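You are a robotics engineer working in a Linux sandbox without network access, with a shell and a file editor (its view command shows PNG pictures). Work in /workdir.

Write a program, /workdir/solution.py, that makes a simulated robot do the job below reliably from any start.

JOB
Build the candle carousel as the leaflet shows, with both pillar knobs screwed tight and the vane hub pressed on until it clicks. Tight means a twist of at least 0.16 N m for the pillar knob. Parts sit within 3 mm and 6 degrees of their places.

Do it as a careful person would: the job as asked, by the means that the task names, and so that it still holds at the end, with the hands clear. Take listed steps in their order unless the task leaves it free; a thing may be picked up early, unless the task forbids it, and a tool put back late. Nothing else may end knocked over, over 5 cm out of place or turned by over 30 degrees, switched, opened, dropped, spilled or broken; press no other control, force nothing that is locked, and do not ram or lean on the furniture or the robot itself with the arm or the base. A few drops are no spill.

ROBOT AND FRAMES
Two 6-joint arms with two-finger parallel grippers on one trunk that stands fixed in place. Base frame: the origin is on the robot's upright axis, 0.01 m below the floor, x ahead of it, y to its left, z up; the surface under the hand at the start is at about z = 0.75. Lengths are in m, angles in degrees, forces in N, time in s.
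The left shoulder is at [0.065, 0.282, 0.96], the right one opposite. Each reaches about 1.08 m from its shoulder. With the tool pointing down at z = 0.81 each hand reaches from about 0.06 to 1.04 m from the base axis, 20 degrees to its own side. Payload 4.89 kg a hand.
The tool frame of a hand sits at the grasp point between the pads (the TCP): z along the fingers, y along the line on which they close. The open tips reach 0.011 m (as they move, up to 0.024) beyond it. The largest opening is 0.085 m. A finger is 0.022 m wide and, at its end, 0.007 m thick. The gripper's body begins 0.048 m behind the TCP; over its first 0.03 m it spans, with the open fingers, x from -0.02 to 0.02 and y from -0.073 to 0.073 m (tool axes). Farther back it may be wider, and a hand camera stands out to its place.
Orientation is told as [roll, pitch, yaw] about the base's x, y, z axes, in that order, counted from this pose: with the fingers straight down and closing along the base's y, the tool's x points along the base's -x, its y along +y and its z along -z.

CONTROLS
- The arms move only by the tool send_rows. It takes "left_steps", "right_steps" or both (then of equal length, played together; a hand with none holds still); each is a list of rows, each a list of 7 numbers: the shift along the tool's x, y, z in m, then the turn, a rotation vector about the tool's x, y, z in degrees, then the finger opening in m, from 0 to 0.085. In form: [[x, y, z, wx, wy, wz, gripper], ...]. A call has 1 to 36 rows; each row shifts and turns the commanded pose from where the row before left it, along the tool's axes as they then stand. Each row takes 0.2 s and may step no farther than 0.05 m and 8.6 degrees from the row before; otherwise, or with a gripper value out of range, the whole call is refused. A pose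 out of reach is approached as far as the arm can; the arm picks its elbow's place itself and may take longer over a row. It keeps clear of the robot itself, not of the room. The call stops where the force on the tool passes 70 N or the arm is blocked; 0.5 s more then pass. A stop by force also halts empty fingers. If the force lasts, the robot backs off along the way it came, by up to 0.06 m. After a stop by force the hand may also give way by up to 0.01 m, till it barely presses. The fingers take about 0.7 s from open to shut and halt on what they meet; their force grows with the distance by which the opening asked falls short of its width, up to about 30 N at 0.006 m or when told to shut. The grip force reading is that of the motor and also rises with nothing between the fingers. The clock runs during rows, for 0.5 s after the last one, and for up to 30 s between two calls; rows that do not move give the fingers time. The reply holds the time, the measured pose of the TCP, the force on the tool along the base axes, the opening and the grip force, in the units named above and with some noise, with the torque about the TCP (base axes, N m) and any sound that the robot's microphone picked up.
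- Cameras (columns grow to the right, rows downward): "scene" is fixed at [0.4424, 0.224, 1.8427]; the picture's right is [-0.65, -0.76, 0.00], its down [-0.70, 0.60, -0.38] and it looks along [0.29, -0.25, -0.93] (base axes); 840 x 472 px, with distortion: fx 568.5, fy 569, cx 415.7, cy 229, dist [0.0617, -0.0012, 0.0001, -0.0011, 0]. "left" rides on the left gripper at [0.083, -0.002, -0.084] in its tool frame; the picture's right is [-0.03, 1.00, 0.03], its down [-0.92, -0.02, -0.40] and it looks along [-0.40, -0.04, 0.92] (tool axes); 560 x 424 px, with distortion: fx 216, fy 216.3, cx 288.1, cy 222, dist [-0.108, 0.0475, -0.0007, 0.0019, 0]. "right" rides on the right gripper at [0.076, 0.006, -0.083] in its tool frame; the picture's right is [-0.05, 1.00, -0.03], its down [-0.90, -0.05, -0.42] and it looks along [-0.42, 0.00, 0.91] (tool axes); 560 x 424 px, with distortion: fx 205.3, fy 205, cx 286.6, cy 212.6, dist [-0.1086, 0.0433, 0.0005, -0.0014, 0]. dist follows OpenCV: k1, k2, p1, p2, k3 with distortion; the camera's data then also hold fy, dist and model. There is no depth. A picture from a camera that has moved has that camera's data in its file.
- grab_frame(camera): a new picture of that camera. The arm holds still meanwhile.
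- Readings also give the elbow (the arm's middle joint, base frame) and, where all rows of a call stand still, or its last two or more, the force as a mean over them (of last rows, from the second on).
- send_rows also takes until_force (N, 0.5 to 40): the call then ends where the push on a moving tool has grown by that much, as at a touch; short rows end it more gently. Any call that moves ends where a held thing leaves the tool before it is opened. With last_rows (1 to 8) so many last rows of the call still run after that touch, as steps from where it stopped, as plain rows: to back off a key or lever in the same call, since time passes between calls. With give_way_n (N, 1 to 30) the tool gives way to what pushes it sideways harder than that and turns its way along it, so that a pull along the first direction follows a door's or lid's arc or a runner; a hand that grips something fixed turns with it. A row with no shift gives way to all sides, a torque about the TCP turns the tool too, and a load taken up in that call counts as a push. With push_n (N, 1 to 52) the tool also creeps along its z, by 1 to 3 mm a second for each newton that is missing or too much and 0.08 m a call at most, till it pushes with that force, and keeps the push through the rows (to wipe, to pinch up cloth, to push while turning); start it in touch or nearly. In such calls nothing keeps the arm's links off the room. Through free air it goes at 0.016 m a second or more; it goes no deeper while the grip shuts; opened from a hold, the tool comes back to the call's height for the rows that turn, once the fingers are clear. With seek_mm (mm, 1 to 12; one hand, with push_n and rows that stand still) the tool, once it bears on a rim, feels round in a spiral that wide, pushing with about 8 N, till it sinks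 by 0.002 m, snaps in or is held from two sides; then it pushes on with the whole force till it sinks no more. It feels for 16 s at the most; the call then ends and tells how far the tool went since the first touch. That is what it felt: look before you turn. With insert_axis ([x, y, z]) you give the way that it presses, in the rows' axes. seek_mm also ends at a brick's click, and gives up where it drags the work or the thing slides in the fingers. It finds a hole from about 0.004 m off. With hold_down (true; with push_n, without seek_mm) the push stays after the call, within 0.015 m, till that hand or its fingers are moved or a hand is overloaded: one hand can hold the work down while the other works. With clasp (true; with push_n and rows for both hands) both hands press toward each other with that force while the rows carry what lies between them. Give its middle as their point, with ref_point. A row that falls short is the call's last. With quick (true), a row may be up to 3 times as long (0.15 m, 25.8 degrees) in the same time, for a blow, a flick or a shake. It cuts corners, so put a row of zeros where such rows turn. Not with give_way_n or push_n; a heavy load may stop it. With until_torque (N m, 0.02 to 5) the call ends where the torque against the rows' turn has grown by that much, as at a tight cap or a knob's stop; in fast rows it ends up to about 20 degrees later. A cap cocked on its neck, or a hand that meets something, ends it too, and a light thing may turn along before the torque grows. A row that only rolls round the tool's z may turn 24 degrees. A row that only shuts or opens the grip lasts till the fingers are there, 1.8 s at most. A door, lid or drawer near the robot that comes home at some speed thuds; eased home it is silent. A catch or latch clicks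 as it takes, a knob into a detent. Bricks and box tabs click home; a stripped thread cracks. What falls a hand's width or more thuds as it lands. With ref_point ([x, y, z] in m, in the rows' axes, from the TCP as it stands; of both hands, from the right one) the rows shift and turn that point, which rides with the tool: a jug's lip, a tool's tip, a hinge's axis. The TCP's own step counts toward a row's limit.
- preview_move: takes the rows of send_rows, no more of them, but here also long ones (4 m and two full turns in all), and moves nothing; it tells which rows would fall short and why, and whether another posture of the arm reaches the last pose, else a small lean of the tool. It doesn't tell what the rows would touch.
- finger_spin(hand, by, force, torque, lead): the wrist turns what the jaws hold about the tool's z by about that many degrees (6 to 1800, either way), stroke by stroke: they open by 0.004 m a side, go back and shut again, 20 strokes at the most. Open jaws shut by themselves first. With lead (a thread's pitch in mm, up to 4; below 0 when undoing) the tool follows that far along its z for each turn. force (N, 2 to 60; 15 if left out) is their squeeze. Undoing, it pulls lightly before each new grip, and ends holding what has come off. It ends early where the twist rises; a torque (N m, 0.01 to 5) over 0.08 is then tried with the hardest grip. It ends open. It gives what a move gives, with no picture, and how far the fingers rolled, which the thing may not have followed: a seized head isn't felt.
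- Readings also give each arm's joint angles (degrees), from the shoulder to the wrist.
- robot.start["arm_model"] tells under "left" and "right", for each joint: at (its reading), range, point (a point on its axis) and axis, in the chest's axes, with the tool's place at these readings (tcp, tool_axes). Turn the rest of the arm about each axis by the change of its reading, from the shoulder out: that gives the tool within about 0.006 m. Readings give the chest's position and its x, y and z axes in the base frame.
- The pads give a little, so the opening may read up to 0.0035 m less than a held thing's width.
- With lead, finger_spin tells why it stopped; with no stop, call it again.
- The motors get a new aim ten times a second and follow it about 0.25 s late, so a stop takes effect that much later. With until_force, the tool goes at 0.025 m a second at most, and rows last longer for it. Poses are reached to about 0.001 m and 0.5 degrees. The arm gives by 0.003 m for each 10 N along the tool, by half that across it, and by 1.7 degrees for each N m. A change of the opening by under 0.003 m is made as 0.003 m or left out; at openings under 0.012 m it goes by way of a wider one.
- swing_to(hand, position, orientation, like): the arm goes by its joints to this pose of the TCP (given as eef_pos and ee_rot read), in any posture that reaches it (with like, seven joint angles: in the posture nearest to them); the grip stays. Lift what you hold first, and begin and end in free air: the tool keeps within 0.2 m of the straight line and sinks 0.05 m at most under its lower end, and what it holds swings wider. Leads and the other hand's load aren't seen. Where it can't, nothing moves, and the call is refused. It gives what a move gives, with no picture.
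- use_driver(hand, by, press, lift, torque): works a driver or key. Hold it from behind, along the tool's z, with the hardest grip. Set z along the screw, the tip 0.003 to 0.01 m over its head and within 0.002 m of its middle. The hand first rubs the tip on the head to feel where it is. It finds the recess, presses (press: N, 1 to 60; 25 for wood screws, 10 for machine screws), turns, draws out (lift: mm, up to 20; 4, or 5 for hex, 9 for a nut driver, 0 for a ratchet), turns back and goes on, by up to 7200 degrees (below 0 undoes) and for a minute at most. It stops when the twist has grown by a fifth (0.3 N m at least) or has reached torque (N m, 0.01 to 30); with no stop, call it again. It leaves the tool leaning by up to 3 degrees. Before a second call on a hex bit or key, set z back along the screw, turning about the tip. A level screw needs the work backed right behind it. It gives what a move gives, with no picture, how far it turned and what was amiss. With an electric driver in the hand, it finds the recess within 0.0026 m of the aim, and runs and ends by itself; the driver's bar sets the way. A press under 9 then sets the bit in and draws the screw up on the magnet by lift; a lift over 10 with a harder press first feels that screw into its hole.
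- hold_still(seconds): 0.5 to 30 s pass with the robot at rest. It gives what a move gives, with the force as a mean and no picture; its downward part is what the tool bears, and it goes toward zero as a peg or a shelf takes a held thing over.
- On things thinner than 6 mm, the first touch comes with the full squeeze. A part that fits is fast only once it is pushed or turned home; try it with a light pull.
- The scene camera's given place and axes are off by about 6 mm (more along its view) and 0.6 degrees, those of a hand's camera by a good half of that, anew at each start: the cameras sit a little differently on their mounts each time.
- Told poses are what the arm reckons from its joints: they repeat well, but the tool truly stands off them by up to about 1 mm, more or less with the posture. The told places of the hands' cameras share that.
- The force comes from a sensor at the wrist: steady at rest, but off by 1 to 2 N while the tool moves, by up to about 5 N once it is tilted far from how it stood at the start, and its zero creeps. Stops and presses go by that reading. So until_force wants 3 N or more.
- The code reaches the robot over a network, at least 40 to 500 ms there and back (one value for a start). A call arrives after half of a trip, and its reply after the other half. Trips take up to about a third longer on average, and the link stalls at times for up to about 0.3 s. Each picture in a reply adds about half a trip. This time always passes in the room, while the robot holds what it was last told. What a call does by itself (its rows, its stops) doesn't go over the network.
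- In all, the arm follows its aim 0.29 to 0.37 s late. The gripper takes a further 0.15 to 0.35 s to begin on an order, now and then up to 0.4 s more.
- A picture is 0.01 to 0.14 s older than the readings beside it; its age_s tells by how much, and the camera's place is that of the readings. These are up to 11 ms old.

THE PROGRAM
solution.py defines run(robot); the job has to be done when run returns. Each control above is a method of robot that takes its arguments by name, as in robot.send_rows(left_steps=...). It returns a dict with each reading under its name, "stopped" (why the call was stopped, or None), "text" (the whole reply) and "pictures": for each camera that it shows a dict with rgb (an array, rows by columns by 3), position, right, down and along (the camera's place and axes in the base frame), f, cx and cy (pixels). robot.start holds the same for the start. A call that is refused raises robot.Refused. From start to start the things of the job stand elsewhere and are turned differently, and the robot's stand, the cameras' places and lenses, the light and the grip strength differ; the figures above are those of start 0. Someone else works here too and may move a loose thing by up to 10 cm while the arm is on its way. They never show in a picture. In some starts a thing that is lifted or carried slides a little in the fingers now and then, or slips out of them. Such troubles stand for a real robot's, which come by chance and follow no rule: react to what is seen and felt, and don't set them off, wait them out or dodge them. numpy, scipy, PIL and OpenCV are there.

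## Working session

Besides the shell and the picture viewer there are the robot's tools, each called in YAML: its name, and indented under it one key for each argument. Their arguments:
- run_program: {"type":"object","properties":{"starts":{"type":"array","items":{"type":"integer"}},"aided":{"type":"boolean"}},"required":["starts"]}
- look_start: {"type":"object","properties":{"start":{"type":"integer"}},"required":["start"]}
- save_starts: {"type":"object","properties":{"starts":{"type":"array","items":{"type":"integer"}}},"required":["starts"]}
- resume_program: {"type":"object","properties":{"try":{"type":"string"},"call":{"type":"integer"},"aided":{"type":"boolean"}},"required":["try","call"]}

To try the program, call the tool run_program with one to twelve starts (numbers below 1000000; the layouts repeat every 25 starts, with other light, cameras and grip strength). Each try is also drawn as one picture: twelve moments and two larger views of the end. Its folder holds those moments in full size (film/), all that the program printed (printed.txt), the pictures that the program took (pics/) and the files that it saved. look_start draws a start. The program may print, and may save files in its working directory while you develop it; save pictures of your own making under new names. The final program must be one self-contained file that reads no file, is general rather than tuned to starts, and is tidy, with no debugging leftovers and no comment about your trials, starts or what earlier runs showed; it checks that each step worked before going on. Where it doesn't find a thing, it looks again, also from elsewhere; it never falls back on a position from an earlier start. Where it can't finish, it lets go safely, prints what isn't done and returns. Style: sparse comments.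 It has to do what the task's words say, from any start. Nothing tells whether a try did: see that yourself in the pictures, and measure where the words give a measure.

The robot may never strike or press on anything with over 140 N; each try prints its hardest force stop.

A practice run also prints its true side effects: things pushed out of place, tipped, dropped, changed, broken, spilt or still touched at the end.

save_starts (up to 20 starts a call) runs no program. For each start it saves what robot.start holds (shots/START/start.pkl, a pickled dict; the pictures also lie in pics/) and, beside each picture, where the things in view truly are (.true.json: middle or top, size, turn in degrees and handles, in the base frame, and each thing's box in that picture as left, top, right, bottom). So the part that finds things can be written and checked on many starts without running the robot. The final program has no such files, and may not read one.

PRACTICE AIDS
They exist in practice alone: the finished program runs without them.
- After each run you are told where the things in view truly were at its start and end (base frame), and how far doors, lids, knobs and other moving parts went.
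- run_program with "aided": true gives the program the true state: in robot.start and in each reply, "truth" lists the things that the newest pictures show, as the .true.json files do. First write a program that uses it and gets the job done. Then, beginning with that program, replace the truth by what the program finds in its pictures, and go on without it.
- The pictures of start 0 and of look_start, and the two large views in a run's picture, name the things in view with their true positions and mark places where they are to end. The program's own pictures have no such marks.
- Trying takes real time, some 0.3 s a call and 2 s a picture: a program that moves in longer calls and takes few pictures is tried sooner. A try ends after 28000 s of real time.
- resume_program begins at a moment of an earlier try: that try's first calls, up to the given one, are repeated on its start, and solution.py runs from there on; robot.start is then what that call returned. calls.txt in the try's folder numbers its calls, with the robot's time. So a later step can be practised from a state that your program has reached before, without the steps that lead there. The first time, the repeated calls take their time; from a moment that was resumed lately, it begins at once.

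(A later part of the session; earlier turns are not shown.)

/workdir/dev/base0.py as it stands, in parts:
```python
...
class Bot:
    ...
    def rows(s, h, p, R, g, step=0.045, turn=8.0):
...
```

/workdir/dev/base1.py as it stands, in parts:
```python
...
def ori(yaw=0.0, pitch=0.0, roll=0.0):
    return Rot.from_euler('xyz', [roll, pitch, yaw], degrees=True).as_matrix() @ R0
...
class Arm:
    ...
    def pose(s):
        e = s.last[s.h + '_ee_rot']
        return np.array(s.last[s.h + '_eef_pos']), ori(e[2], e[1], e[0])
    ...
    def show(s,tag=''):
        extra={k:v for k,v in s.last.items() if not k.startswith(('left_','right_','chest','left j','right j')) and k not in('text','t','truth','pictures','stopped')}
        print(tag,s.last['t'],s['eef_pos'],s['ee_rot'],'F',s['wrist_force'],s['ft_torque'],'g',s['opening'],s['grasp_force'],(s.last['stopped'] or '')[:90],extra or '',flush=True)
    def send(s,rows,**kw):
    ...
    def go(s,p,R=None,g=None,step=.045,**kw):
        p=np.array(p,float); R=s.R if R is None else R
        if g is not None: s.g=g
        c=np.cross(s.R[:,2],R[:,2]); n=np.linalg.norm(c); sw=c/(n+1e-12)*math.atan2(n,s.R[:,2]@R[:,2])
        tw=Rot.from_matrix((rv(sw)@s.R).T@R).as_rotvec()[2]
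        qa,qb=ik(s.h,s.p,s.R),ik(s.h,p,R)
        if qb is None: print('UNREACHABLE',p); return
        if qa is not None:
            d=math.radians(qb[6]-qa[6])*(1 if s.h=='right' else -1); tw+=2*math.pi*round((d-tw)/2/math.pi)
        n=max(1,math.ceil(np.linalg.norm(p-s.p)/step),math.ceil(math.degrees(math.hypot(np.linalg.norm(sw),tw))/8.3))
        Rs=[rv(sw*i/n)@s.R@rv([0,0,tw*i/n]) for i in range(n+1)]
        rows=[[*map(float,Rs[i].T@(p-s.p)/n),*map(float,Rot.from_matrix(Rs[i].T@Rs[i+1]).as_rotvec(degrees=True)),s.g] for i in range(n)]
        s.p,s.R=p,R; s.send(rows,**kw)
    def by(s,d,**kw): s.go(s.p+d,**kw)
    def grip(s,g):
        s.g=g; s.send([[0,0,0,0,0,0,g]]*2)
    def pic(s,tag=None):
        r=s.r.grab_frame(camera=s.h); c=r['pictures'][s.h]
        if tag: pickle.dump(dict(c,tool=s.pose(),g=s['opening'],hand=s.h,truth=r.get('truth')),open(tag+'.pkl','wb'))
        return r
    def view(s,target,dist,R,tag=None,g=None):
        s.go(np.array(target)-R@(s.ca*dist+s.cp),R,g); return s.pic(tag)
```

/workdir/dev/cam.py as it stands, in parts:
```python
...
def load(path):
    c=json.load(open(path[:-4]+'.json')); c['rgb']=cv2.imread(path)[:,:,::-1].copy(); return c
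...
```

View /workdir/tmp/a.png

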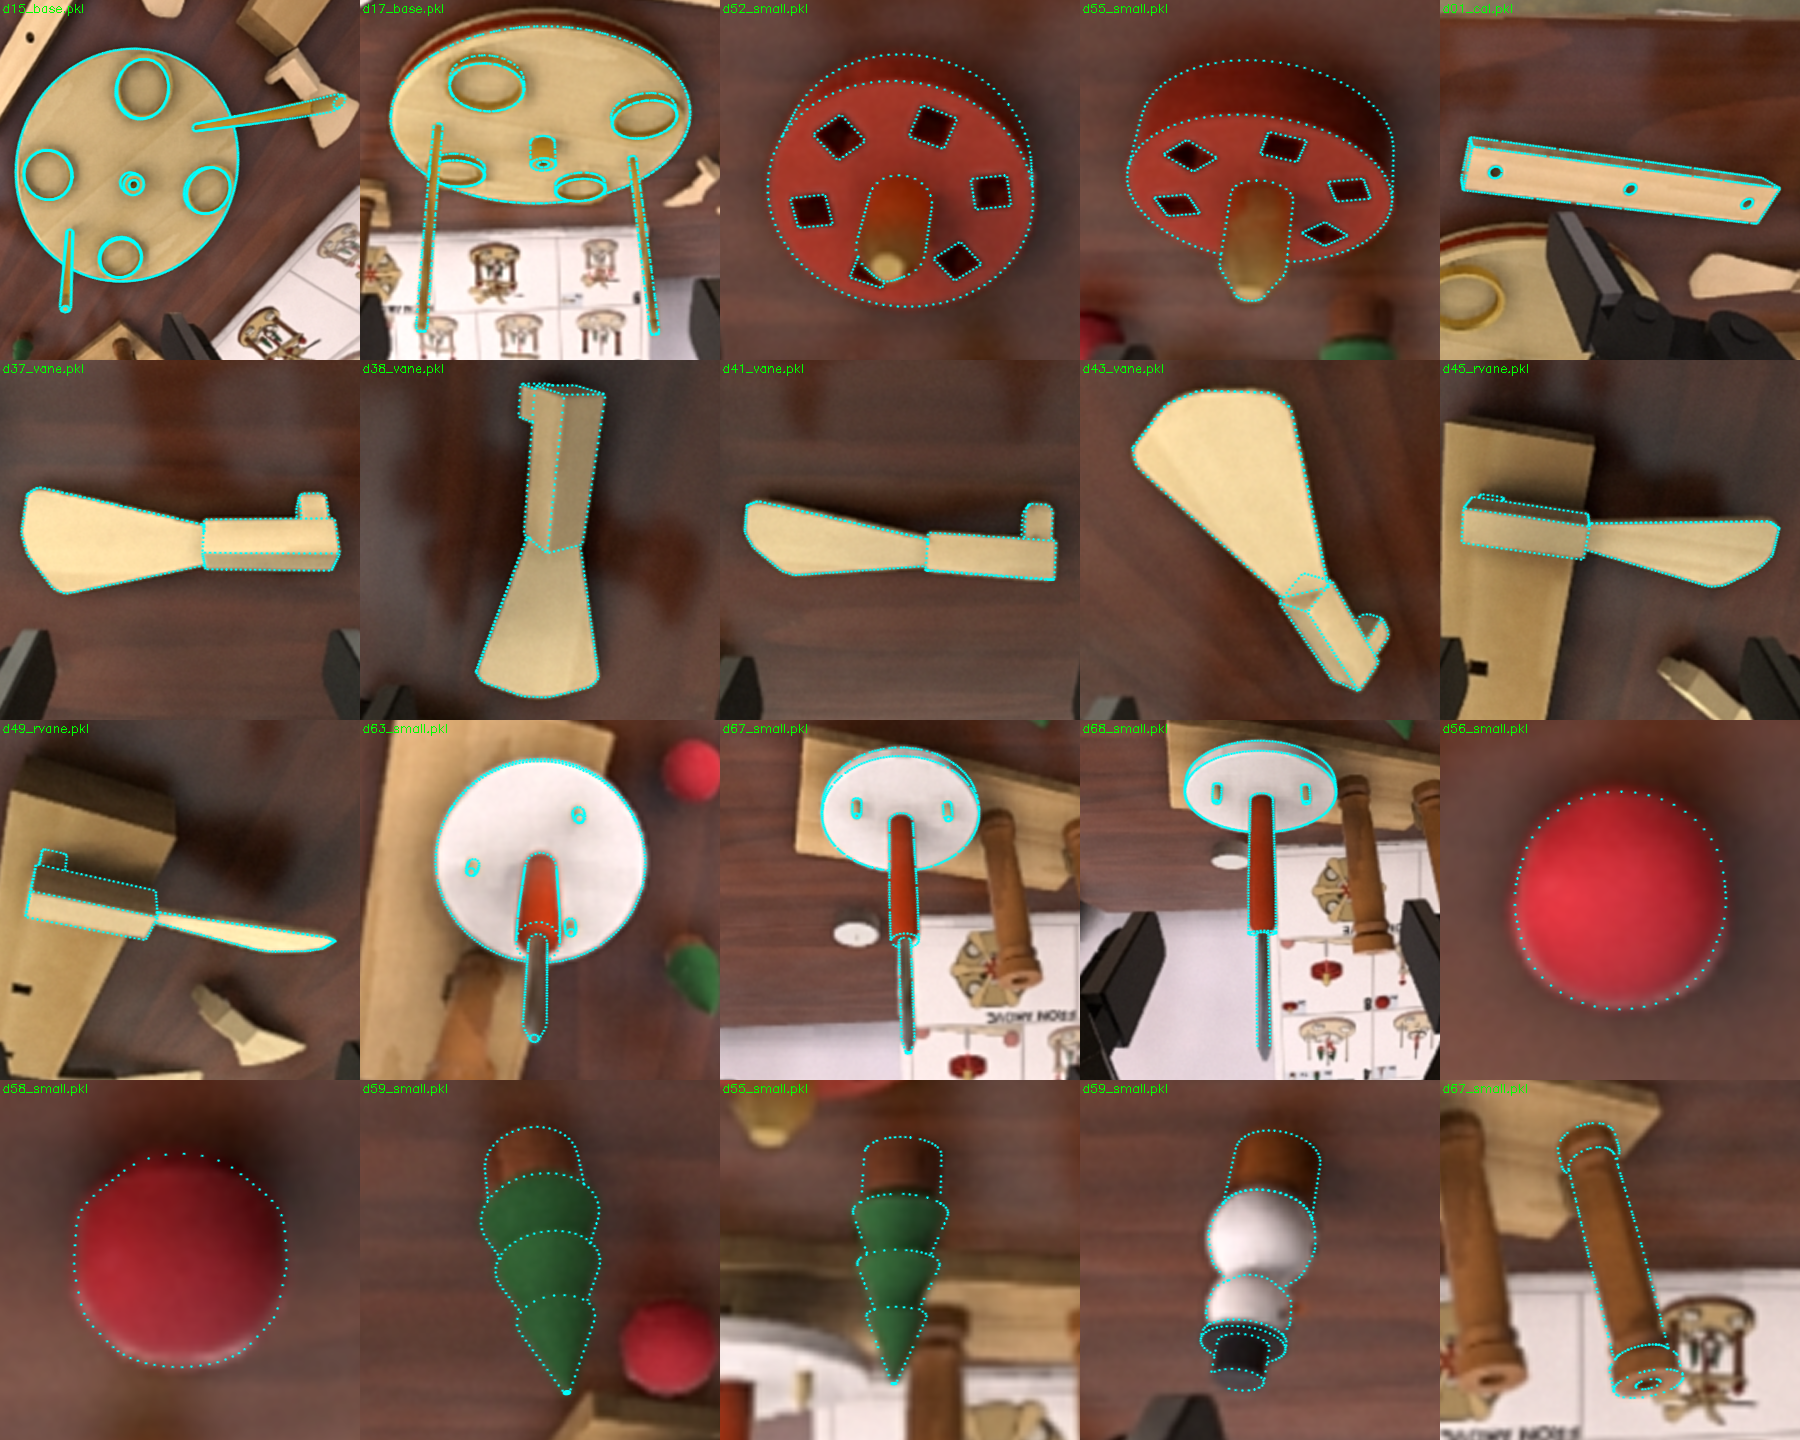

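View /workdir/start0/pics/000_scene.png

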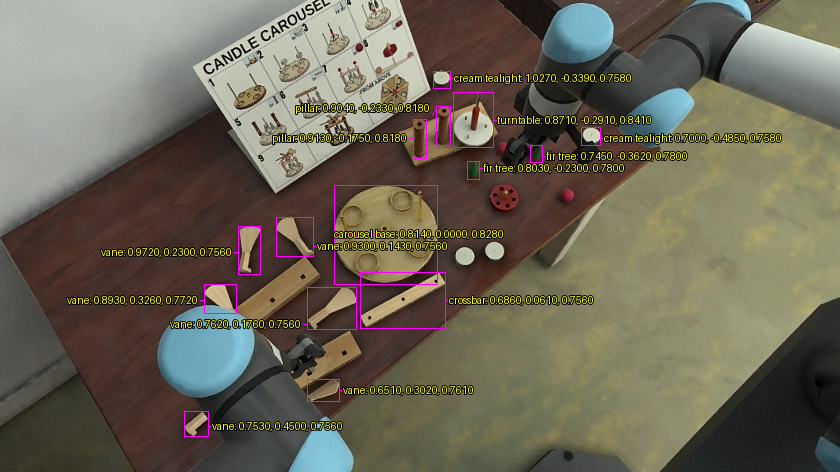

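```bash
cd /workdir && python3 - <<'E'
import json,pickle,glob
for s in (0,25,1,26):
    st=pickle.load(open(f'shots/{s}/start.pkl','rb'))
    t=json.load(open(glob.glob(f'shots/{s}/**/*scene.true.json',recursive=True)[0]))
    print(s,st['pictures']['right']['f'],st['right_eef_pos'],str(t)[:700])
E
cat dev/base1.py > solution.py; cat >> solution.py <<'E'
TZ=.7498
def run(robot):
    a=Arm(robot,'right'); B=np.array([.8142,-.0005,TZ])
    R=ori(23)
    a.go(B+[-.05,-.03,.22],R,.035); a.go(B+[0,0,.19]); a.go(B+[0,0,.048],step=.02); a.show('at')
    a.grip(0); a.show('grip'); a.pic()
    a.by([0,0,.03],step=.005); a.grip(0); a.show('lift'); a.pic()
    a.go(a.p+[.057,-.012,0],ori(-17),step=.01); a.grip(0); a.show('moved'); a.pic()
    a.by([0,0,-.035],until_force=6); a.show('down'); a.grip(.04); a.by([-.0,0,.13]); a.by([-.1,0,.1]); a.pic()
E
```

```text
0 205.3 [0.6838, -0.2325, 1.0046] {'time_s': 0.0, 'things': [{'name': 'carousel base', 'centre': [0.814, 0.0, 0.828], 'size': [0.21, 0.21, 0.156], 'yaw': -112.0, 'tilt': 0, 'foot_top_z': [0.75, 0.906], 'box': [334, 185, 437, 284]}, {'name': 'turntable', 'centre': [0.871, -0.291, 0.841], 'size': [0.084, 0.084, 0.158], 'yaw': -156.0, 'tilt': 0, 'foot_top_z': [0.762, 0.92], 'box': [453, 92, 493, 147]}, {'name': 'snowman', 'centre': [0.79, -0.451, 0.78], 'size': [0.024, 0.024, 0.06], 'yaw': 172.0, 'tilt': 0, 'foot_top_z': [0.75, 0.81]}, {'name': 'fir tree', 'centre': [0.803, -0.23, 0.78], 'size': [0.025, 0.025, 0.06], 'yaw': -24.0, 'tilt': 0, 'foot_top_z': [0.75, 0.81], 'box': [467, 161, 479, 179]}, {'name': 'fir tree', 'centre'
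25 173.9 [0.5245, -0.1973, 1.0122] {'time_s': 0.0, 'things': [{'name': 'carousel base', 'centre': [0.814, 0.0, 0.813], 'size': [0.21, 0.21, 0.156], 'yaw': -112.0, 'tilt': 0, 'foot_top_z': [0.735, 0.891], 'box': [372, 162, 452, 251]}, {'name': 'turntable', 'centre': [0.871, -0.291, 0.826], 'size': [0.084, 0.084, 0.158], 'yaw': -156.0, 'tilt': 0, 'foot_top_z': [0.747, 0.905], 'box': [490, 260, 525, 294]}, {'name': 'snowman', 'centre': [0.79, -0.451, 0.765], 'size': [0.024, 0.024, 0.06], 'yaw': 172.0, 'tilt': 0, 'foot_top_z': [0.735, 0.795], 'box': [524, 345, 538, 356]}, {'name': 'fir tree', 'centre': [0.803, -0.23, 0.765], 'size': [0.025, 0.025, 0.06], 'yaw': -24.0, 'tilt': 0, 'foot_top_z': [0.735, 0.795], 'box': [464, 273, 474
1 166.8 [0.547, -0.3424, 1.0581] {'time_s': 0.0, 'things': [{'name': 'carousel base', 'centre': [0.923, -0.109, 0.812], 'size': [0.21, 0.21, 0.156], 'yaw': 94.0, 'tilt': 0, 'foot_top_z': [0.734, 0.89], 'box': [359, 168, 472, 278]}, {'name': 'turntable', 'centre': [0.967, -0.541, 0.825], 'size': [0.084, 0.084, 0.158], 'yaw': -46.0, 'tilt': 0, 'foot_top_z': [0.746, 0.904], 'box': [629, 181, 682, 230]}, {'name': 'snowman', 'centre': [0.969, -0.285, 0.764], 'size': [0.024, 0.024, 0.06], 'yaw': -66.0, 'tilt': 0, 'foot_top_z': [0.734, 0.794], 'box': [505, 192, 519, 211]}, {'name': 'fir tree', 'centre': [0.648, -0.119, 0.764], 'size': [0.025, 0.025, 0.06], 'yaw': 30.0, 'tilt': 0, 'foot_top_z': [0.734, 0.794], 'box': [405, 365, 419
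26 190.9 [0.5337, -0.4048, 1.0768] {'time_s': 0.0, 'things': [{'name': 'carousel base', 'centre': [0.923, -0.109, 0.812], 'size': [0.21, 0.21, 0.156], 'yaw': 94.0, 'tilt': 0, 'foot_top_z': [0.734, 0.89], 'box': [409, 127, 484, 209]}, {'name': 'turntable', 'centre': [0.967, -0.541, 0.825], 'size': [0.084, 0.084, 0.158], 'yaw': -46.0, 'tilt': 0, 'foot_top_z': [0.746, 0.904], 'box': [541, 274, 577, 308]}, {'name': 'snowman', 'centre': [0.969, -0.285, 0.764], 'size': [0.024, 0.024, 0.06], 'yaw': -66.0, 'tilt': 0, 'foot_top_z': [0.734, 0.794], 'box': [492, 205, 503, 218]}, {'name': 'fir tree', 'centre': [0.648, -0.119, 0.764], 'size': [0.025, 0.025, 0.06], 'yaw': 30.0, 'tilt': 0, 'foot_top_z': [0.734, 0.794], 'box': [361, 221, 370
```

run_program:
  starts: [0]
  aided: true

```text
start 0: the program ran to its end; ended at 22 s after 15 calls; force stops 0; side effects: whirl base is still touched; picture: runs/010_start0/film.png
truly, at the start (base frame, m): carousel base middle [0.814, 0.0, 0.828], turned -112.0 degrees; turntable middle [0.871, -0.291, 0.841], turned -156.0 degrees; snowman middle [0.79, -0.451, 0.78], turned 172.0 degrees; fir tree middle [0.803, -0.23, 0.78], turned -24.0 degrees; fir tree middle [0.745, -0.362, 0.78], turned -88.0 degrees; pillar middle [0.913, -0.175, 0.818], turned 172.0 degrees; pillar middle [0.904, -0.233, 0.818], turned -43.0 degrees; crossbar middle [0.686, 0.061, 0.756], turned -101.0 degrees; vane middle [0.753, 0.45, 0.756], turned -86.0 degrees; vane middle [0.651, 0.302, 0.761], turned -105.0 degrees; vane middle [0.762, 0.176, 0.756], turned -90.0 degrees; vane middle [0.893, 0.326, 0.772], turned 0.0 degrees; vane middle [0.972, 0.23, 0.756], turned -41.0 degrees; vane middle [0.93, 0.143, 0.756], turned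 -3.0 degrees; cream tealight middle [0.7, -0.485, 0.758], turned -44.0 degrees; cream tealight middle [1.027, -0.339, 0.758], turned -135.0 degrees
truly, at the end (base frame, m): carousel base middle [0.834, -0.041, 0.828], turned -176.0 degrees; turntable middle [0.871, -0.291, 0.841], turned -156.0 degrees; snowman middle [0.79, -0.451, 0.78], turned 172.0 degrees; fir tree middle [0.803, -0.23, 0.78], turned -24.0 degrees; fir tree middle [0.745, -0.362, 0.78], turned -88.0 degrees; pillar middle [0.913, -0.175, 0.818], turned 172.0 degrees; pillar middle [0.904, -0.233, 0.818], turned -43.0 degrees; crossbar middle [0.686, 0.061, 0.756], turned -101.0 degrees; vane middle [0.753, 0.45, 0.756], turned -86.0 degrees; vane middle [0.651, 0.302, 0.761], turned -105.0 degrees; vane middle [0.762, 0.176, 0.756], turned -90.0 degrees; vane middle [0.893, 0.326, 0.772], turned 0.0 degrees; vane middle [0.972, 0.23, 0.756], turned -41.0 degrees; vane middle [0.93, 0.143, 0.756], turned -3.0 degrees; cream tealight middle [0.7, -0.485, 0.758], turned -44.0 degrees; cream tealight middle [1.027, -0.339, 0.758], turned -135.0 degrees
at 5.6 [0.8141, -0.0004, 0.7986] [0.1, -0.1, 22.8] F [0.4, -0.4, 0.1] [0.05, 0.06, -0.01] g 0.0348 0.0  
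grip 7.3 [0.8142, -0.0003, 0.7976] [0.1, -0.1, 22.9] F [-0.3, -0.1, 0.5] [-0.08, -0.07, 0.03] g 0.018 30.2  
lift 11.2 [0.8143, -0.0001, 0.8278] [0.1, -0.1, 22.9] F [0.4, -0.7, -5.6] [0.09, 0.06, -0.01] g 0.018 30.0  
moved 14.9 [0.8711, -0.0126, 0.828] [-0.1, 0.2, -16.7] F [0.7, -0.1, -5.0] [-0.01, 0.09, -0.01] g 0.018 29.7  
  stop 17.8 [0.8719, -0.0126, 0.7975] [-0.1, 0.2, -16.7] F [-0.1, -0.5, -3.6] [0.03, 0.06, 0.0] g 0.018 29.7 stopped in row 1 (right hand): the force on the tool changed by as much as was asked; the  {'stopped in row 1 (right hand)': "the force on the tool changed by as much as was asked; the commanded pose now lies on the row's line, as far along as the tool got"}
down 17.8 [0.8719, -0.0126, 0.7975] [-0.1, 0.2, -16.7] F [-0.1, -0.5, -3.6] [0.03, 0.06, 0.0] g 0.018 29.7 stopped in row 1 (right hand): the force on the tool changed by as much as was asked; the  {'stopped in row 1 (right hand)': "the force on the tool changed by as much as was asked; the commanded pose now lies on the row's line, as far along as the tool got"}
UNREACHABLE [ 0.8719 -0.0126  0.9275]
```

```bash
cd /workdir && cat > dev/base2.py <<'E'
TZ=.7498
def T(a):
    M=np.eye(4); M[:3,3],M[:3,:3]=a.pose(); return M
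def P(x,y,z=0): return np.array([x,y,TZ+z])
def pol(r,d,z=0): return np.array([r*math.cos(math.radians(d)),r*math.sin(math.radians(d)),z])
UP=np.array([0,0,1.])
def _send(s,rows,**kw):
    for i in range(0,len(rows),36):
        s.last=s.r.send_rows(**{s.h+'_steps':rows[i:i+36]},**kw)
        snd=[l for l in s.last['text'].split('\n') if not l.startswith(('left','right','chest','t:','stopped in row'))]
        if snd: print('   TEXT',snd)
        if s.last['stopped'] or 'push_n' in kw:
            if 'until_force' in kw: s.p=np.array([s.p[0],s.p[1],s.pose()[0][2]])
            else: s.p,s.R=s.pose()
            break
Arm.send=_send
def _show(s,tag=''): print(tag,s.last['t'],s['eef_pos'],s['ee_rot'],'F',s['wrist_force'],s['ft_torque'],'g',s['opening'],'STOP' if s.last['stopped'] else '',flush=True)
Arm.show=_show
def pick(a,p,h,R,g,hi=.26):
    a.go([*a.p[:2],max(a.p[2],TZ+hi)]); a.go(P(*p[:2],hi),R,g); a.go(p+UP*(h+.02)); a.go(p+UP*h,step=.01); a.grip(0); a.show('pick')
    q,R=a.pose(); o=R.T@(p-q); o[1]=0; a.o=o; a.by(UP*.02,step=.01); a.go(P(*a.p[:2],hi))
def foot(a): q,R=a.pose(); return q+R@a.o
def put(a,p,R,above,offs,hi=.26,f=4,name=''):
    a.go([*a.p[:2],max(a.p[2],TZ+hi)]); q=p-R@a.o; a.go(P(*q[:2],hi),R)
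    for d in offs:
        d=np.array([*d,0])*1e-3
        a.go(q+d+UP*above); e=foot(a)-p
        a.go(q+d-UP*.008,until_force=f); print(name,'off',d[:2]*1e3,'before',(e*1e3).round(1),'after',((foot(a)-p)*1e3).round(1),a['wrist_force'],a['ft_torque'],'STOP' if a.last['stopped'] else '',flush=True)
        if a.obs: a.obs.pic()
def leave(a,g,hi=.26):
    a.grip(g); a.by(UP*.03,step=.015); a.go(P(*a.p[:2],hi))
Arm.obs=None
E
cat dev/base1.py dev/base2.py > solution.py; cat >> solution.py <<'E'
def run(robot):
    global TZ
    a=Arm(robot,'right'); l=Arm(robot,'left')
    if abs(robot.start['pictures']['right']['f']-205.3)>.1:
        TZ=.735; B=P(.8142,-.0005)
        a.go(B+[-.05,-.03,.22],ori(23),.035); a.go(B+[0,0,.19]); a.go(B+[0,0,.049],step=.02); a.grip(0); a.by([0,0,.03],step=.005)
        a.go(a.p+[.057,-.012,0],ori(-17),step=.01); a.by([0,0,-.035],until_force=6); a.grip(.04); a.by([0,0,.08]); a.go(a.p+[0,0,.1],ori(-17,-12)); return
    B=P(.8142,-.0005)
    a.go(B+[-.05,-.03,.22],ori(23),.035); a.go(B+[0,0,.19]); a.go(B+[0,0,.048],step=.02); a.grip(0); q,R=a.pose(); a.o=R.T@(B-q)
    a.by(UP*.01,step=.005); a.go(a.p,ori(73.7)); a.by(-UP*.015,until_force=8); B=foot(a); print('base',B); B[2]=TZ; leave(a,.035)
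    l.view(B+UP*.08,.22,ori(-60,-50)); a.obs=l
    pick(a,P(.6725,-.0896),.030,ori(20),.055)
    put(a,B+pol(.075,-61-45,.022),ori(-16),.012,[(3,0),(2,0),(1,0),(0,0)],name='tea'); leave(a,.05)
    pick(a,P(.8706,-.2913,.012),.113,ori(29),.03,hi=.32)
    put(a,B+UP*.022,ori(29),.025,[(4,0),(3,0),(2,0),(1,0),(0,0)],hi=.32,name='turn'); z=foot(a)[2]; leave(a,.03); l.pic(); a.pic()
    pick(a,P(.8022,-.2306),.030,ori(53.6,-20),.045)
    put(a,np.array([*B[:2],z])+pol(.027,233.6,.029),ori(53.6,-20),.015,[(0,0)],name='tree'); a.grip(.035); a.by(-a.R[:,2]*.06,step=.015); a.go(P(*a.p[:2],.26)); l.pic(); a.pic()
    for p,d,offs in((P(.9133,-.1752,.012),-61,[(4,0),(3,0),(2,0),(0,0)]),(P(.904,-.2326,.012),119,[(0,0)])):
        pick(a,p,.095,ori(29,-15),.04,hi=.3)
        put(a,B+pol(.074,d,.022),ori(29,-15),.142,offs,hi=.3,name='pillar'); leave(a,.04); l.pic()
E
```

```text
(no output)
```

run_program:
  starts: [0,25]
  aided: true

```text
start 0: the program ran to its end; ended at 174 s after 122 calls; force stops 0; side effects: none; picture: runs/011_start0/film.png
truly, at the start (base frame, m): carousel base middle [0.814, 0.0, 0.828], turned -112.0 degrees; turntable middle [0.871, -0.291, 0.841], turned -156.0 degrees; snowman middle [0.79, -0.451, 0.78], turned 172.0 degrees; fir tree middle [0.803, -0.23, 0.78], turned -24.0 degrees; fir tree middle [0.745, -0.362, 0.78], turned -88.0 degrees; pillar middle [0.913, -0.175, 0.818], turned 172.0 degrees; pillar middle [0.904, -0.233, 0.818], turned -43.0 degrees; crossbar middle [0.686, 0.061, 0.756], turned -101.0 degrees; vane middle [0.753, 0.45, 0.756], turned -86.0 degrees; vane middle [0.651, 0.302, 0.761], turned -105.0 degrees; vane middle [0.762, 0.176, 0.756], turned -90.0 degrees; vane middle [0.893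, 0.326, 0.772], turned 0.0 degrees; vane middle [0.972, 0.23, 0.756], turned -41.0 degrees; vane middle [0.93, 0.143, 0.756], turned -3.0 degrees; cream tealight middle [0.7, -0.485, 0.758], turned -44.0 degrees; cream tealight middle [1.027, -0.339, 0.758], turned -135.0 degrees
truly, at the end (base frame, m): carousel base middle [0.815, 0.0, 0.828], turned -61.0 degrees; turntable middle [0.788, -0.038, 0.841], turned -163.0 degrees; snowman middle [0.79, -0.451, 0.78], turned 172.0 degrees; fir tree middle [0.827, -0.065, 0.783], turned 37.0 degrees; fir tree middle [0.745, -0.362, 0.78], turned -88.0 degrees; pillar middle [0.851, -0.064, 0.828], turned 151.0 degrees; pillar middle [0.779, 0.065, 0.828], turned -47.0 degrees; crossbar middle [0.686, 0.061, 0.756], turned -101.0 degrees; vane middle [0.753, 0.45, 0.756], turned -86.0 degrees; vane middle [0.651, 0.302, 0.761], turned -105.0 degrees; vane middle [0.762, 0.176, 0.756], turned -90.0 degrees; vane middle [0.893, 0.326, 0.772], turned 0.0 degrees; vane middle [0.972, 0.23, 0.756], turned -41.0 degrees; vane middle [0.93, 0.143, 0.756], turned -3.0 degrees; cream tealight middle [0.7, -0.485, 0.758], turned -44.0 degrees; cream tealight middle [1.027, -0.339, 0.758], turned -135.0 degrees
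base [ 8.14310284e-01 -1.71093707e-04  7.49699006e-01]
pick 32.0 [0.6728, -0.0893, 0.7791] [-0.2, 0.0, 20.2] F [0.4, 0.3, 1.6] [-0.08, 0.06, -0.01] g 0.0375 
tea off [3. 0.] before [ 3.5  0.9 10.7] after [3.4 0.9 6.9] [0.0, -0.5, 1.2] [0.06, 0.05, -0.01] STOP
tea off [2. 0.] before [ 2.7 -0.3 12.1] after [ 2.1 -0.1  6.3] [-0.5, -0.2, 1.0] [0.02, 0.02, -0.02] STOP
tea off [1. 0.] before [ 1.4  0.5 11.6] after [1.6 0.5 5.4] [-0.1, -0.4, 0.5] [0.02, 0.02, 0.0] STOP
tea off [0. 0.] before [-0.   0.2 11.4] after [ 0.3 -0.1  3.2] [0.8, -0.1, -0.3] [-0.01, 0.11, -0.01] STOP
pick 65.1 [0.8709, -0.2911, 0.8767] [0.0, -0.1, 29.1] F [0.2, -0.2, 1.3] [0.0, 0.01, -0.01] g 0.0141 
UNREACHABLE [8.14800016e-01 1.00368859e-04 1.06980000e+00]
turn off [4. 0.] before [ 4.4 -0.7 26.3] after [ 5.1 -0.7  2.1] [0.4, -0.4, 0.4] [0.05, 0.0, -0.01] STOP
turn off [3. 0.] before [ 3.3  0.9 25.4] after [3.1 0.5 2.4] [0.3, -0.3, 0.2] [0.04, 0.02, 0.0] STOP
turn off [2. 0.] before [ 1.6  0.3 25. ] after [2.1 0.4 1.2] [-0.1, -0.3, -0.4] [0.02, -0.02, -0.01] STOP
turn off [1. 0.] before [ 0.6  0.3 25.7] after [1.5 0.5 0.5] [0.8, -0.9, 1.2] [0.14, 0.05, -0.02] STOP
turn off [0. 0.] before [-0.1  0.2 24.7] after [0.3 0.4 0.6] [0.9, -0.1, 1.3] [0.04, 0.08, -0.01] STOP
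pick 105.5 [0.8017, -0.2304, 0.7795] [-0.1, -20.0, 53.7] F [-0.2, 0.4, 1.8] [-0.11, 0.03, 0.0] g 0.024 
tree off [0. 0.] before [ 0.6 -0.4 16. ] after [ 0.4 -0.2 14.8] [0.2, 0.5, 0.8] [-0.12, 0.05, -0.02] STOP
pick 128.6 [0.9136, -0.1751, 0.8576] [-0.2, -15.0, 29.0] F [-0.1, 0.0, 1.6] [-0.05, 0.03, -0.02] g 0.0237 
pillar off [4. 0.] before [  3.8  -0.2 143.1] after [  4.5  -0.2 133.8] [0.2, 0.3, 2.2] [-0.1, 0.07, -0.03] STOP
pillar off [3. 0.] before [  2.8   0.4 141.8] after [  3.    0.4 133.7] [-0.6, 0.1, 3.0] [-0.13, 0.02, -0.03] STOP
pillar off [2. 0.] before [  1.9  -0.2 142.5] after [  2.1   0.2 123.6] [-0.2, -0.2, 2.3] [0.0, 0.07, 0.01] STOP
pillar off [0. 0.] before [ 1.000e-01 -2.000e-01  1.417e+02] after [  0.3   0.6 123.2] [0.4, 0.2, 2.2] [-0.03, 0.0, -0.02] STOP
pick 159.3 [0.9038, -0.2315, 0.8569] [-0.2, -15.1, 29.0] F [-0.2, -0.3, 2.1] [-0.01, 0.06, 0.0] g 0.0225 
pillar off [0. 0.] before [  0.2   0.2 143. ] after [5.000e-01 1.000e-01 1.239e+02] [0.8, 0.2, 2.6] [-0.05, 0.08, -0.01] STOP

start 25: the program ran to its end; ended at 18 s after 10 calls; force stops 0; side effects: none; picture: runs/011_start25/film.png
truly, at the start (base frame, m): carousel base middle [0.814, 0.0, 0.813], turned -112.0 degrees; turntable middle [0.871, -0.291, 0.826], turned -156.0 degrees; snowman middle [0.79, -0.451, 0.765], turned 172.0 degrees; fir tree middle [0.803, -0.23, 0.765], turned -24.0 degrees; fir tree middle [0.745, -0.362, 0.765], turned -88.0 degrees; pillar middle [0.913, -0.175, 0.803], turned 172.0 degrees; pillar middle [0.904, -0.233, 0.803], turned -43.0 degrees; crossbar middle [0.686, 0.061, 0.741], turned -101.0 degrees; vane middle [0.753, 0.45, 0.742], turned -86.0 degrees; vane middle [0.651, 0.302, 0.747], turned -105.0 degrees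; vane middle [0.762, 0.176, 0.742], turned -90.0 degrees; vane middle [0.893, 0.326, 0.757], turned 0.0 degrees; vane middle [0.972, 0.23, 0.742], turned -41.0 degrees; vane middle [0.93, 0.143, 0.742], turned -3.0 degrees; cream tealight middle [0.7, -0.485, 0.743], turned -44.0 degrees; cream tealight middle [1.027, -0.339, 0.743], turned -135.0 degrees
truly, at the end (base frame, m): carousel base middle [0.871, -0.013, 0.813], turned -152.0 degrees; turntable middle [0.871, -0.291, 0.826], turned -156.0 degrees; snowman middle [0.79, -0.451, 0.765], turned 172.0 degrees; fir tree middle [0.803, -0.23, 0.765], turned -24.0 degrees; fir tree middle [0.745, -0.362, 0.765], turned -88.0 degrees; pillar middle [0.913, -0.175, 0.803], turned 172.0 degrees; pillar middle [0.904, -0.233, 0.803], turned -43.0 degrees; crossbar middle [0.686, 0.061, 0.741], turned -101.0 degrees; vane middle [0.753, 0.45, 0.742], turned -86.0 degrees; vane middle [0.651, 0.302, 0.747], turned -105.0 degrees; vane middle [0.762, 0.176, 0.742], turned -90.0 degrees; vane middle [0.893, 0.326, 0.757], turned 0.0 degrees; vane middle [0.972, 0.23, 0.742], turned -41.0 degrees; vane middle [0.93, 0.143, 0.742], turned -3.0 degrees; cream tealight middle [0.7, -0.485, 0.743], turned -44.0 degrees; cream tealight middle [1.027, -0.339, 0.743], turned -135.0 degrees
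```

```bash
cd /workdir && cat dev/sheet.py; ls runs/011_start0/pics | grep png | tr '\n' ' '; python3 - <<'E'
import cv2,glob,numpy as np
fs=sorted(glob.glob('/workdir/runs/011_start0/pics/*.png'))
ims=[]
for f in fs:
    im=cv2.imread(f)[::-1,::-1]; im=cv2.resize(im[40:340,120:420],(360,360),interpolation=cv2.INTER_CUBIC).copy(); cv2.putText(im,f.split('/')[-1],(2,12),0,.4,(0,255,0)); ims.append(im)
while len(ims)%5: ims.append(ims[0]*0)
cv2.imwrite('/workdir/tmp/a.png',np.vstack([np.hstack(ims[i:i+5]) for i in range(0,len(ims),5)]))
E
```

```text
import sys,glob
from PIL import Image,ImageDraw
def sheet(fs,out,crop=None,scale=1,cols=3):
    ims=[]
    for f in fs:
        im=Image.open(f).convert('RGB')
        if crop: im=im.crop(crop)
        im=im.resize((int(im.width*scale),int(im.height*scale)),Image.BICUBIC); ImageDraw.Draw(im).text((3,3),f.split('/')[-1],fill=(0,255,255)); ims.append(im)
    w,h=max(i.width for i in ims),max(i.height for i in ims)
    W=Image.new('RGB',(w*cols,h*-(-len(ims)//cols)))
    for i,im in enumerate(ims): W.paste(im,((i%cols)*w,(i//cols)*h))
    W.save(out)
000_left.png 000_right.png 000_scene.png 015_left.png 030_left.png 034_left.png 037_left.png 041_left.png 059_left.png 062_left.png 066_left.png 070_left.png 073_left.png 078_left.png 079_right.png 094_left.png 099_left.png 100_right.png 114_left.png 118_left.png 121_left.png 124_left.png 129_left.png 143_left.png 147_left.png 
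```

View /workdir/tmp/a.png

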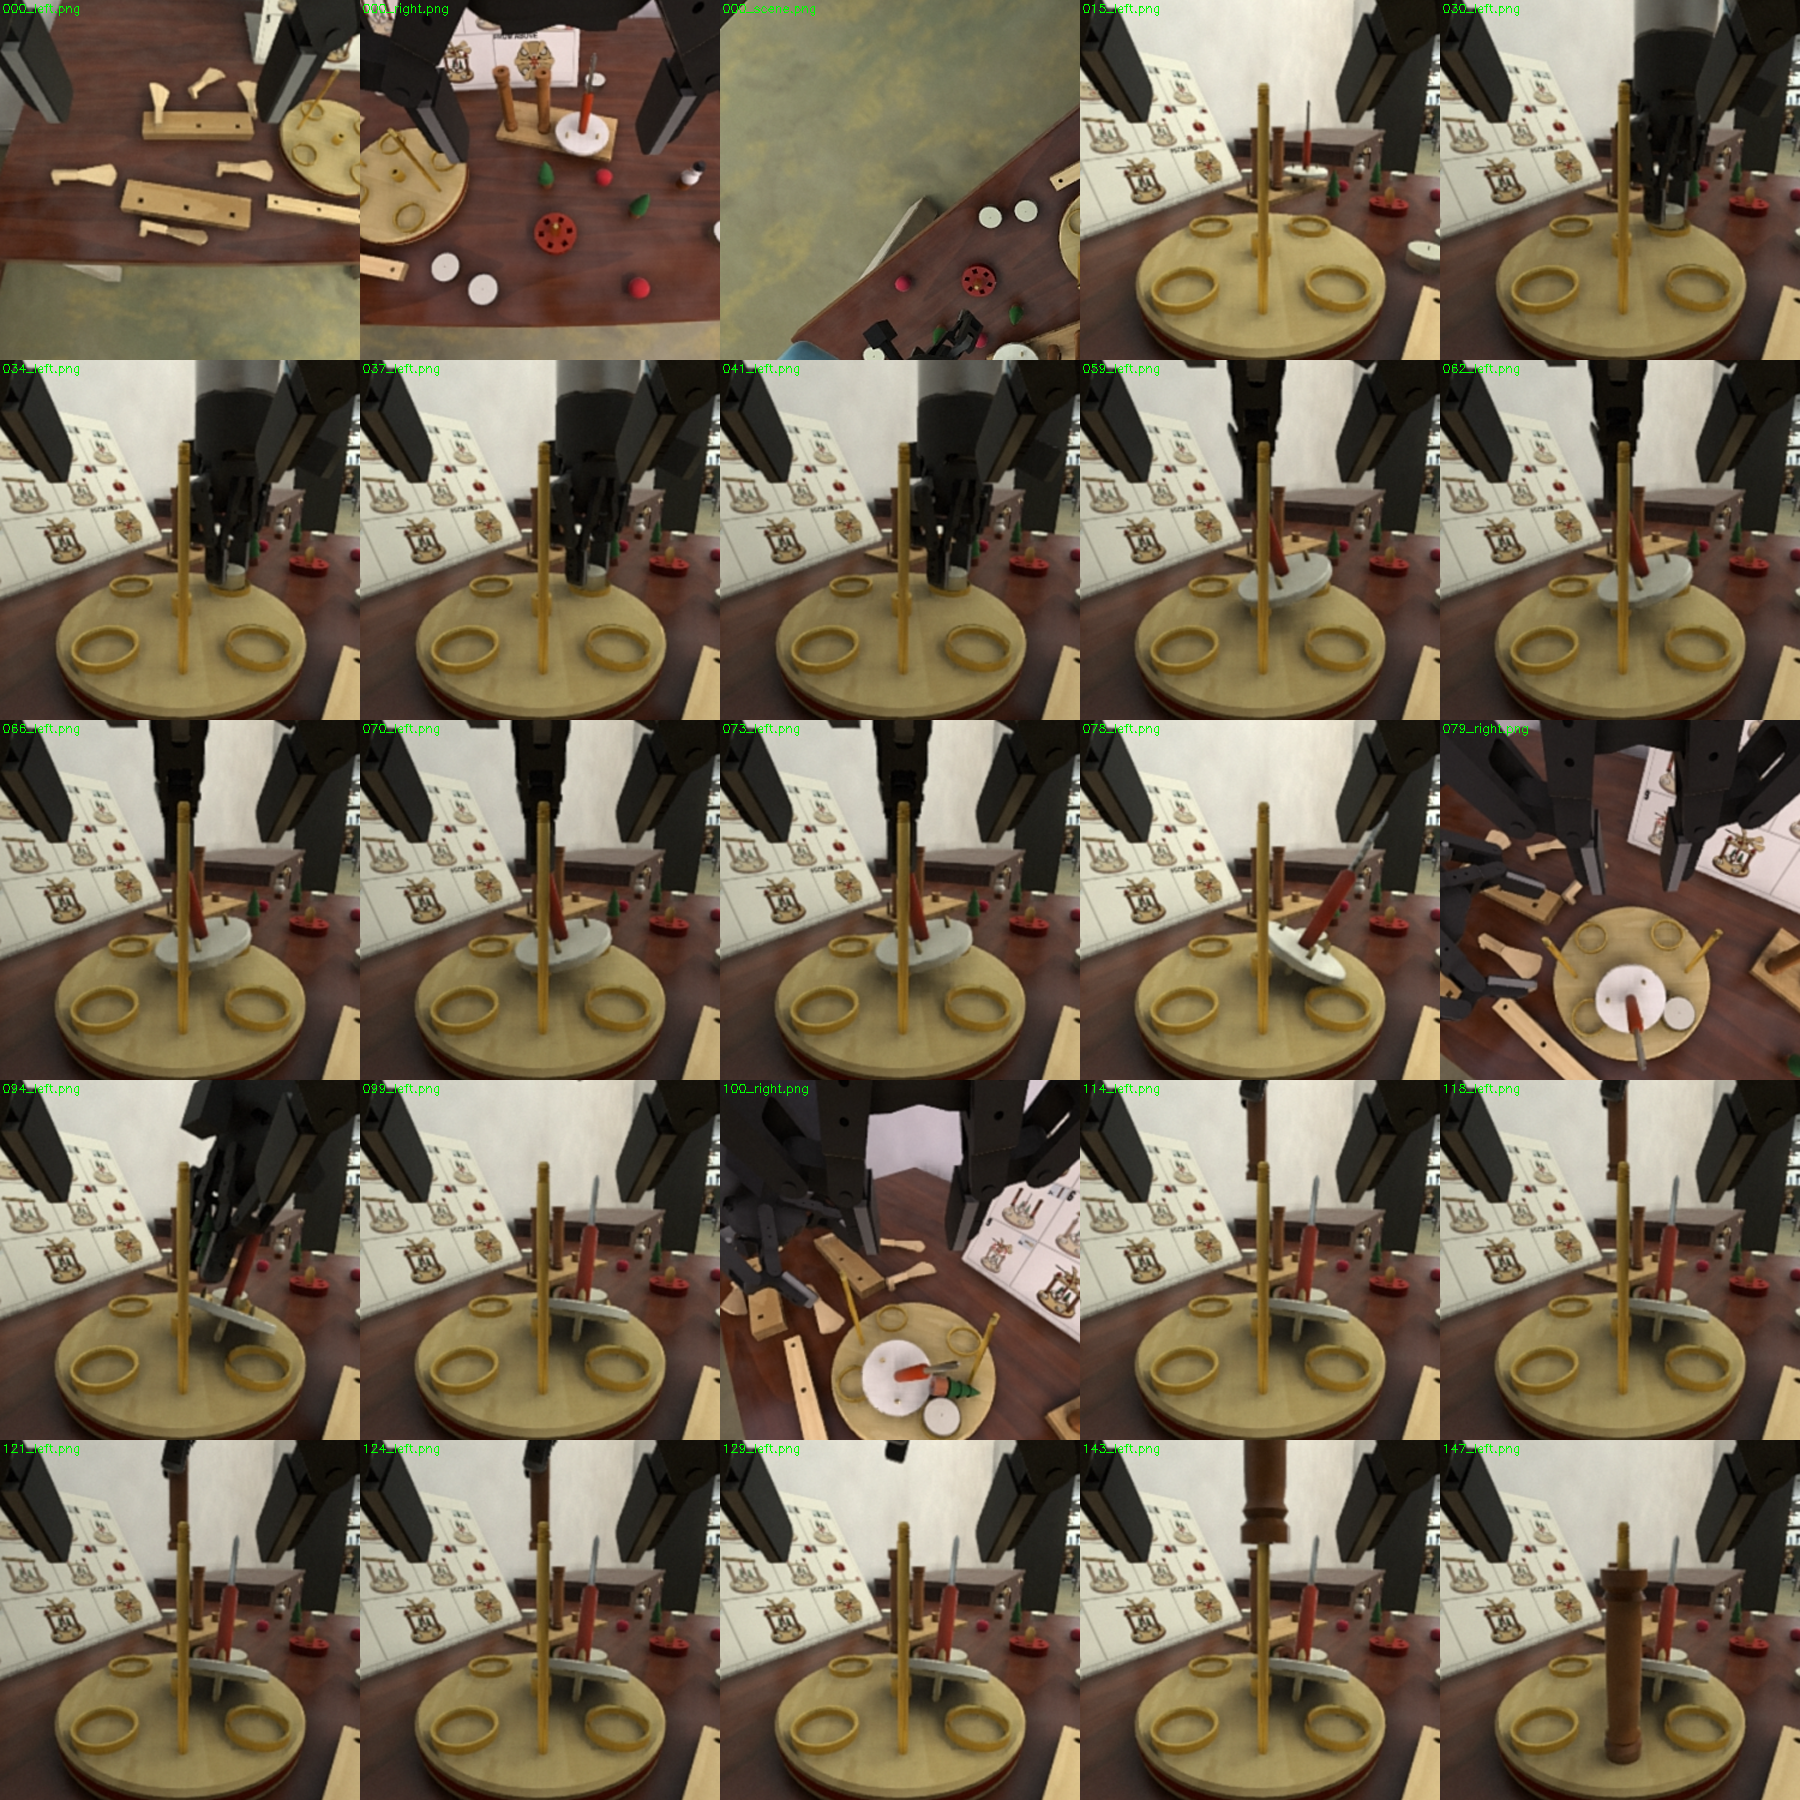

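```bash
cd /workdir && sed -n '22,48p' runs/011_start0/calls.txt | cut -c1-150; cat >> dev/base2.py <<'E'
def prof(a,p,R,z0,z1,dz,off=(0,0),fmax=12,name=''):
    q=p-R@a.o+[off[0]*1e-3,off[1]*1e-3,0]; a.go(q+UP*z0,R); a.grip(a.g); F0=np.array(a['wrist_force']); print(name,off,((foot(a)-p)*1e3).round(1)); s=''
    for z in np.arange(z0-dz,z1-1e-6,-dz):
        a.go(q+UP*z); F=np.array(a['wrist_force'])-F0; s+=f'{(foot(a)-p)[2]*1e3:.1f}:{F[2]:.1f}'+(f'({F[0]:.0f},{F[1]:.0f})' if np.hypot(*F[:2])>1.8 else '')+' '
        if np.linalg.norm(F)>fmax: break
    print('   ',s,flush=True)
def over(a,p,R,hi): a.go([*a.p[:2],max(a.p[2],TZ+hi)]); a.go(P(*(p-R@a.o)[:2],hi),R)
E
sed -i "s/if qb is None: print('UNREACHABLE',p); return/if qb is None: raise Exception(f'UNREACHABLE {p}')/" dev/base1.py
cat dev/base1.py dev/base2.py > solution.py; cat >> solution.py <<'E'
def run(robot):
    a=Arm(robot,'right'); l=Arm(robot,'left')
    B=P(.8142,-.0005)
    a.go(B+[-.05,-.03,.22],ori(23),.035); a.go(B+[0,0,.19]); a.go(B+[0,0,.048],step=.02); a.grip(0); q,R=a.pose(); a.o=R.T@(B-q)
    a.by(UP*.01,step=.005); a.go(a.p,ori(73.7)); a.by(-UP*.015,until_force=8); B=foot(a); print('base',B); B[2]=TZ; leave(a,.035)
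    l.view(B+UP*.08,.24,ori(-40,-50))
    pick(a,P(.6725,-.0896),.031,ori(20),.055)
    c=B+pol(.075,-61-45,.022); over(a,c,ori(-16),.26); prof(a,c,ori(-16),.010,-.006,.001,name='tea'); l.pic(); leave(a,.05)
    pick(a,P(.8706,-.2913,.012),.109,ori(29,-20),.03,hi=.32); a.pic()
    c=B+UP*.022; over(a,c,ori(29,-20),.32); a.pic(); prof(a,c,ori(29,-20),.022,-.006,.001,name='turn'); l.pic(); leave(a,.03); l.pic(); a.pic()
    pick(a,P(.9133,-.1752,.012),.095,ori(29,-15),.04,hi=.3)
    c=B+pol(.074,-61,.022); over(a,c,ori(29,-15),.3); prof(a,c,ori(29,-15),.138,.116,.001,name='pillar'); prof(a,c,ori(29,-15),.116,.008,.006,name='pillar');  prof(a,c,ori(29,-15),.008,-.005,.001,name='pillar'); l.pic(); leave(a,.04)
E
```

```text
22 40.1 s send_rows
23 41.4 s send_rows
24 41.7 s grab_frame
25 42.9 s send_rows
26 44.2 s send_rows
27 44.5 s grab_frame
28 45.7 s send_rows
29 47.2 s send_rows
30 47.4 s grab_frame
31 48.6 s send_rows
32 50.1 s send_rows
33 50.4 s grab_frame
34 52.6 s send_rows
35 54.0 s send_rows
36 55.7 s send_rows
37 57.1 s send_rows
38 59.3 s send_rows
39 61.8 s send_rows
40 63.2 s send_rows
41 65.1 s send_rows
42 66.5 s send_rows
43 68.2 s send_rows
44 69.2 s send_rows
45 72.5 s send_rows
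46 74.7 s send_rows
47 75.0 s grab_frame
48 77.0 s send_rows
```

run_program:
  starts: [0]
  aided: true

```text
start 0: the program ran to its end; ended at 188 s after 153 calls; force stops 0; side effects: none; picture: runs/012_start0/film.png
truly, at the start (base frame, m): carousel base middle [0.814, 0.0, 0.828], turned -112.0 degrees; turntable middle [0.871, -0.291, 0.841], turned -156.0 degrees; snowman middle [0.79, -0.451, 0.78], turned 172.0 degrees; fir tree middle [0.803, -0.23, 0.78], turned -24.0 degrees; fir tree middle [0.745, -0.362, 0.78], turned -88.0 degrees; pillar middle [0.913, -0.175, 0.818], turned 172.0 degrees; pillar middle [0.904, -0.233, 0.818], turned -43.0 degrees; crossbar middle [0.686, 0.061, 0.756], turned -101.0 degrees; vane middle [0.753, 0.45, 0.756], turned -86.0 degrees; vane middle [0.651, 0.302, 0.761], turned -105.0 degrees; vane middle [0.762, 0.176, 0.756], turned -90.0 degrees; vane middle [0.893, 0.326, 0.772], turned 0.0 degrees; vane middle [0.972, 0.23, 0.756], turned -41.0 degrees; vane middle [0.93, 0.143, 0.756], turned -3.0 degrees; cream tealight middle [0.7, -0.485, 0.758], turned -44.0 degrees; cream tealight middle [1.027, -0.339, 0.758], turned -135.0 degrees
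truly, at the end (base frame, m): carousel base middle [0.815, 0.0, 0.828], turned -62.0 degrees; turntable middle [0.815, 0.0, 0.851], turned -156.0 degrees; snowman middle [0.79, -0.451, 0.78], turned 172.0 degrees; fir tree middle [0.803, -0.23, 0.78], turned -24.0 degrees; fir tree middle [0.745, -0.362, 0.78], turned -88.0 degrees; pillar middle [0.85, -0.066, 0.828], turned -173.0 degrees; pillar middle [0.904, -0.233, 0.818], turned -43.0 degrees; crossbar middle [0.686, 0.061, 0.756], turned -101.0 degrees; vane middle [0.753, 0.45, 0.756], turned -86.0 degrees; vane middle [0.651, 0.302, 0.761], turned -105.0 degrees; vane middle [0.762, 0.176, 0.756], turned -90.0 degrees; vane middle [0.893, 0.326, 0.772], turned 0.0 degrees; vane middle [0.972, 0.23, 0.756], turned -41.0 degrees; vane middle [0.93, 0.143, 0.756], turned -3.0 degrees; cream tealight middle [0.7, -0.485, 0.758], turned -44.0 degrees; cream tealight middle [1.027, -0.339, 0.758], turned -135.0 degrees
base [ 8.14774375e-01 -3.03381215e-04  7.49899751e-01]
pick 29.3 [0.6724, -0.0899, 0.7807] [-0.1, -0.2, 20.1] F [0.2, 0.1, 1.3] [-0.02, 0.05, 0.0] g 0.0375 
tea (0, 0) [ 0.1 -0.1  9.8]
    8.8:0.2 7.6:-0.1 6.3:0.2 5.3:-0.1 4.8:0.4 4.7:2.5(-2,-0) 2.0:-0.2 2.5:-0.6 0.8:0.2 0.0:1.4 0.0:2.6 -0.1:4.5 -0.2:5.7 -0.2:7.6 -0.2:10.8(-4,-1) -0.2:11.3(-2,-0) 
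pick 70.1 [0.8707, -0.291, 0.8701] [-0.2, -20.2, 29.2] F [0.0, 0.4, 1.7] [-0.12, 0.05, -0.04] g 0.0141 
turn (0, 0) [ 1.  -0.3 22.3]
    20.8:0.8 19.7:0.8 19.8:0.7 18.5:0.9 17.3:0.8 16.2:1.1 16.3:1.1 15.0:1.4 13.7:2.3 12.3:1.3 12.2:1.3 10.9:0.8 9.7:1.3 8.5:0.9 8.3:0.9 6.8:1.5 5.5:1.1 5.3:1.1 4.1:1.2 2.8:1.4 2.7:1.1 1.6:1.3 0.1:1.5 0.1:4.0 0.1:4.7 0.1:6.1 0.1:7.8 0.1:9.3 
pick 123.8 [0.9138, -0.1747, 0.8584] [0.0, -15.1, 29.2] F [0.2, -0.2, 2.0] [-0.05, 0.09, 0.01] g 0.0237 
pillar (0, 0) [  1.    0.5 138.9]
    137.8:0.0 136.8:0.2 135.7:0.1 134.7:0.1 134.8:0.0 134.0:2.4 134.0:4.2 134.0:5.9 133.9:7.2 133.9:8.9 133.9:10.4 133.8:11.9 133.7:13.2 
pillar (0, 0) [ 9.000e-01 -1.000e-01  1.193e+02]
    108.7:-8.4 104.7:-6.8 99.0:-6.6 92.6:-6.7 87.0:-6.7 80.7:-6.6 74.4:-6.6 68.6:-6.8 62.0:-6.6 56.6:-7.0 51.0:-6.4 44.7:-6.6 39.0:-6.5 32.7:-7.2 26.6:-7.4 20.9:-6.0(-2,-0) 14.4:-6.5 8.5:-7.2 
pillar (0, 0) [-0.1  0.3  8.6]
    7.7:0.2 6.5:0.5 5.5:-0.1 4.5:0.2 3.8:0.7 2.4:0.5 1.1:0.0 0.2:-0.3 -0.9:0.3 -2.0:0.1 -2.8:0.4 -4.1:0.1 -4.8:0.7
```

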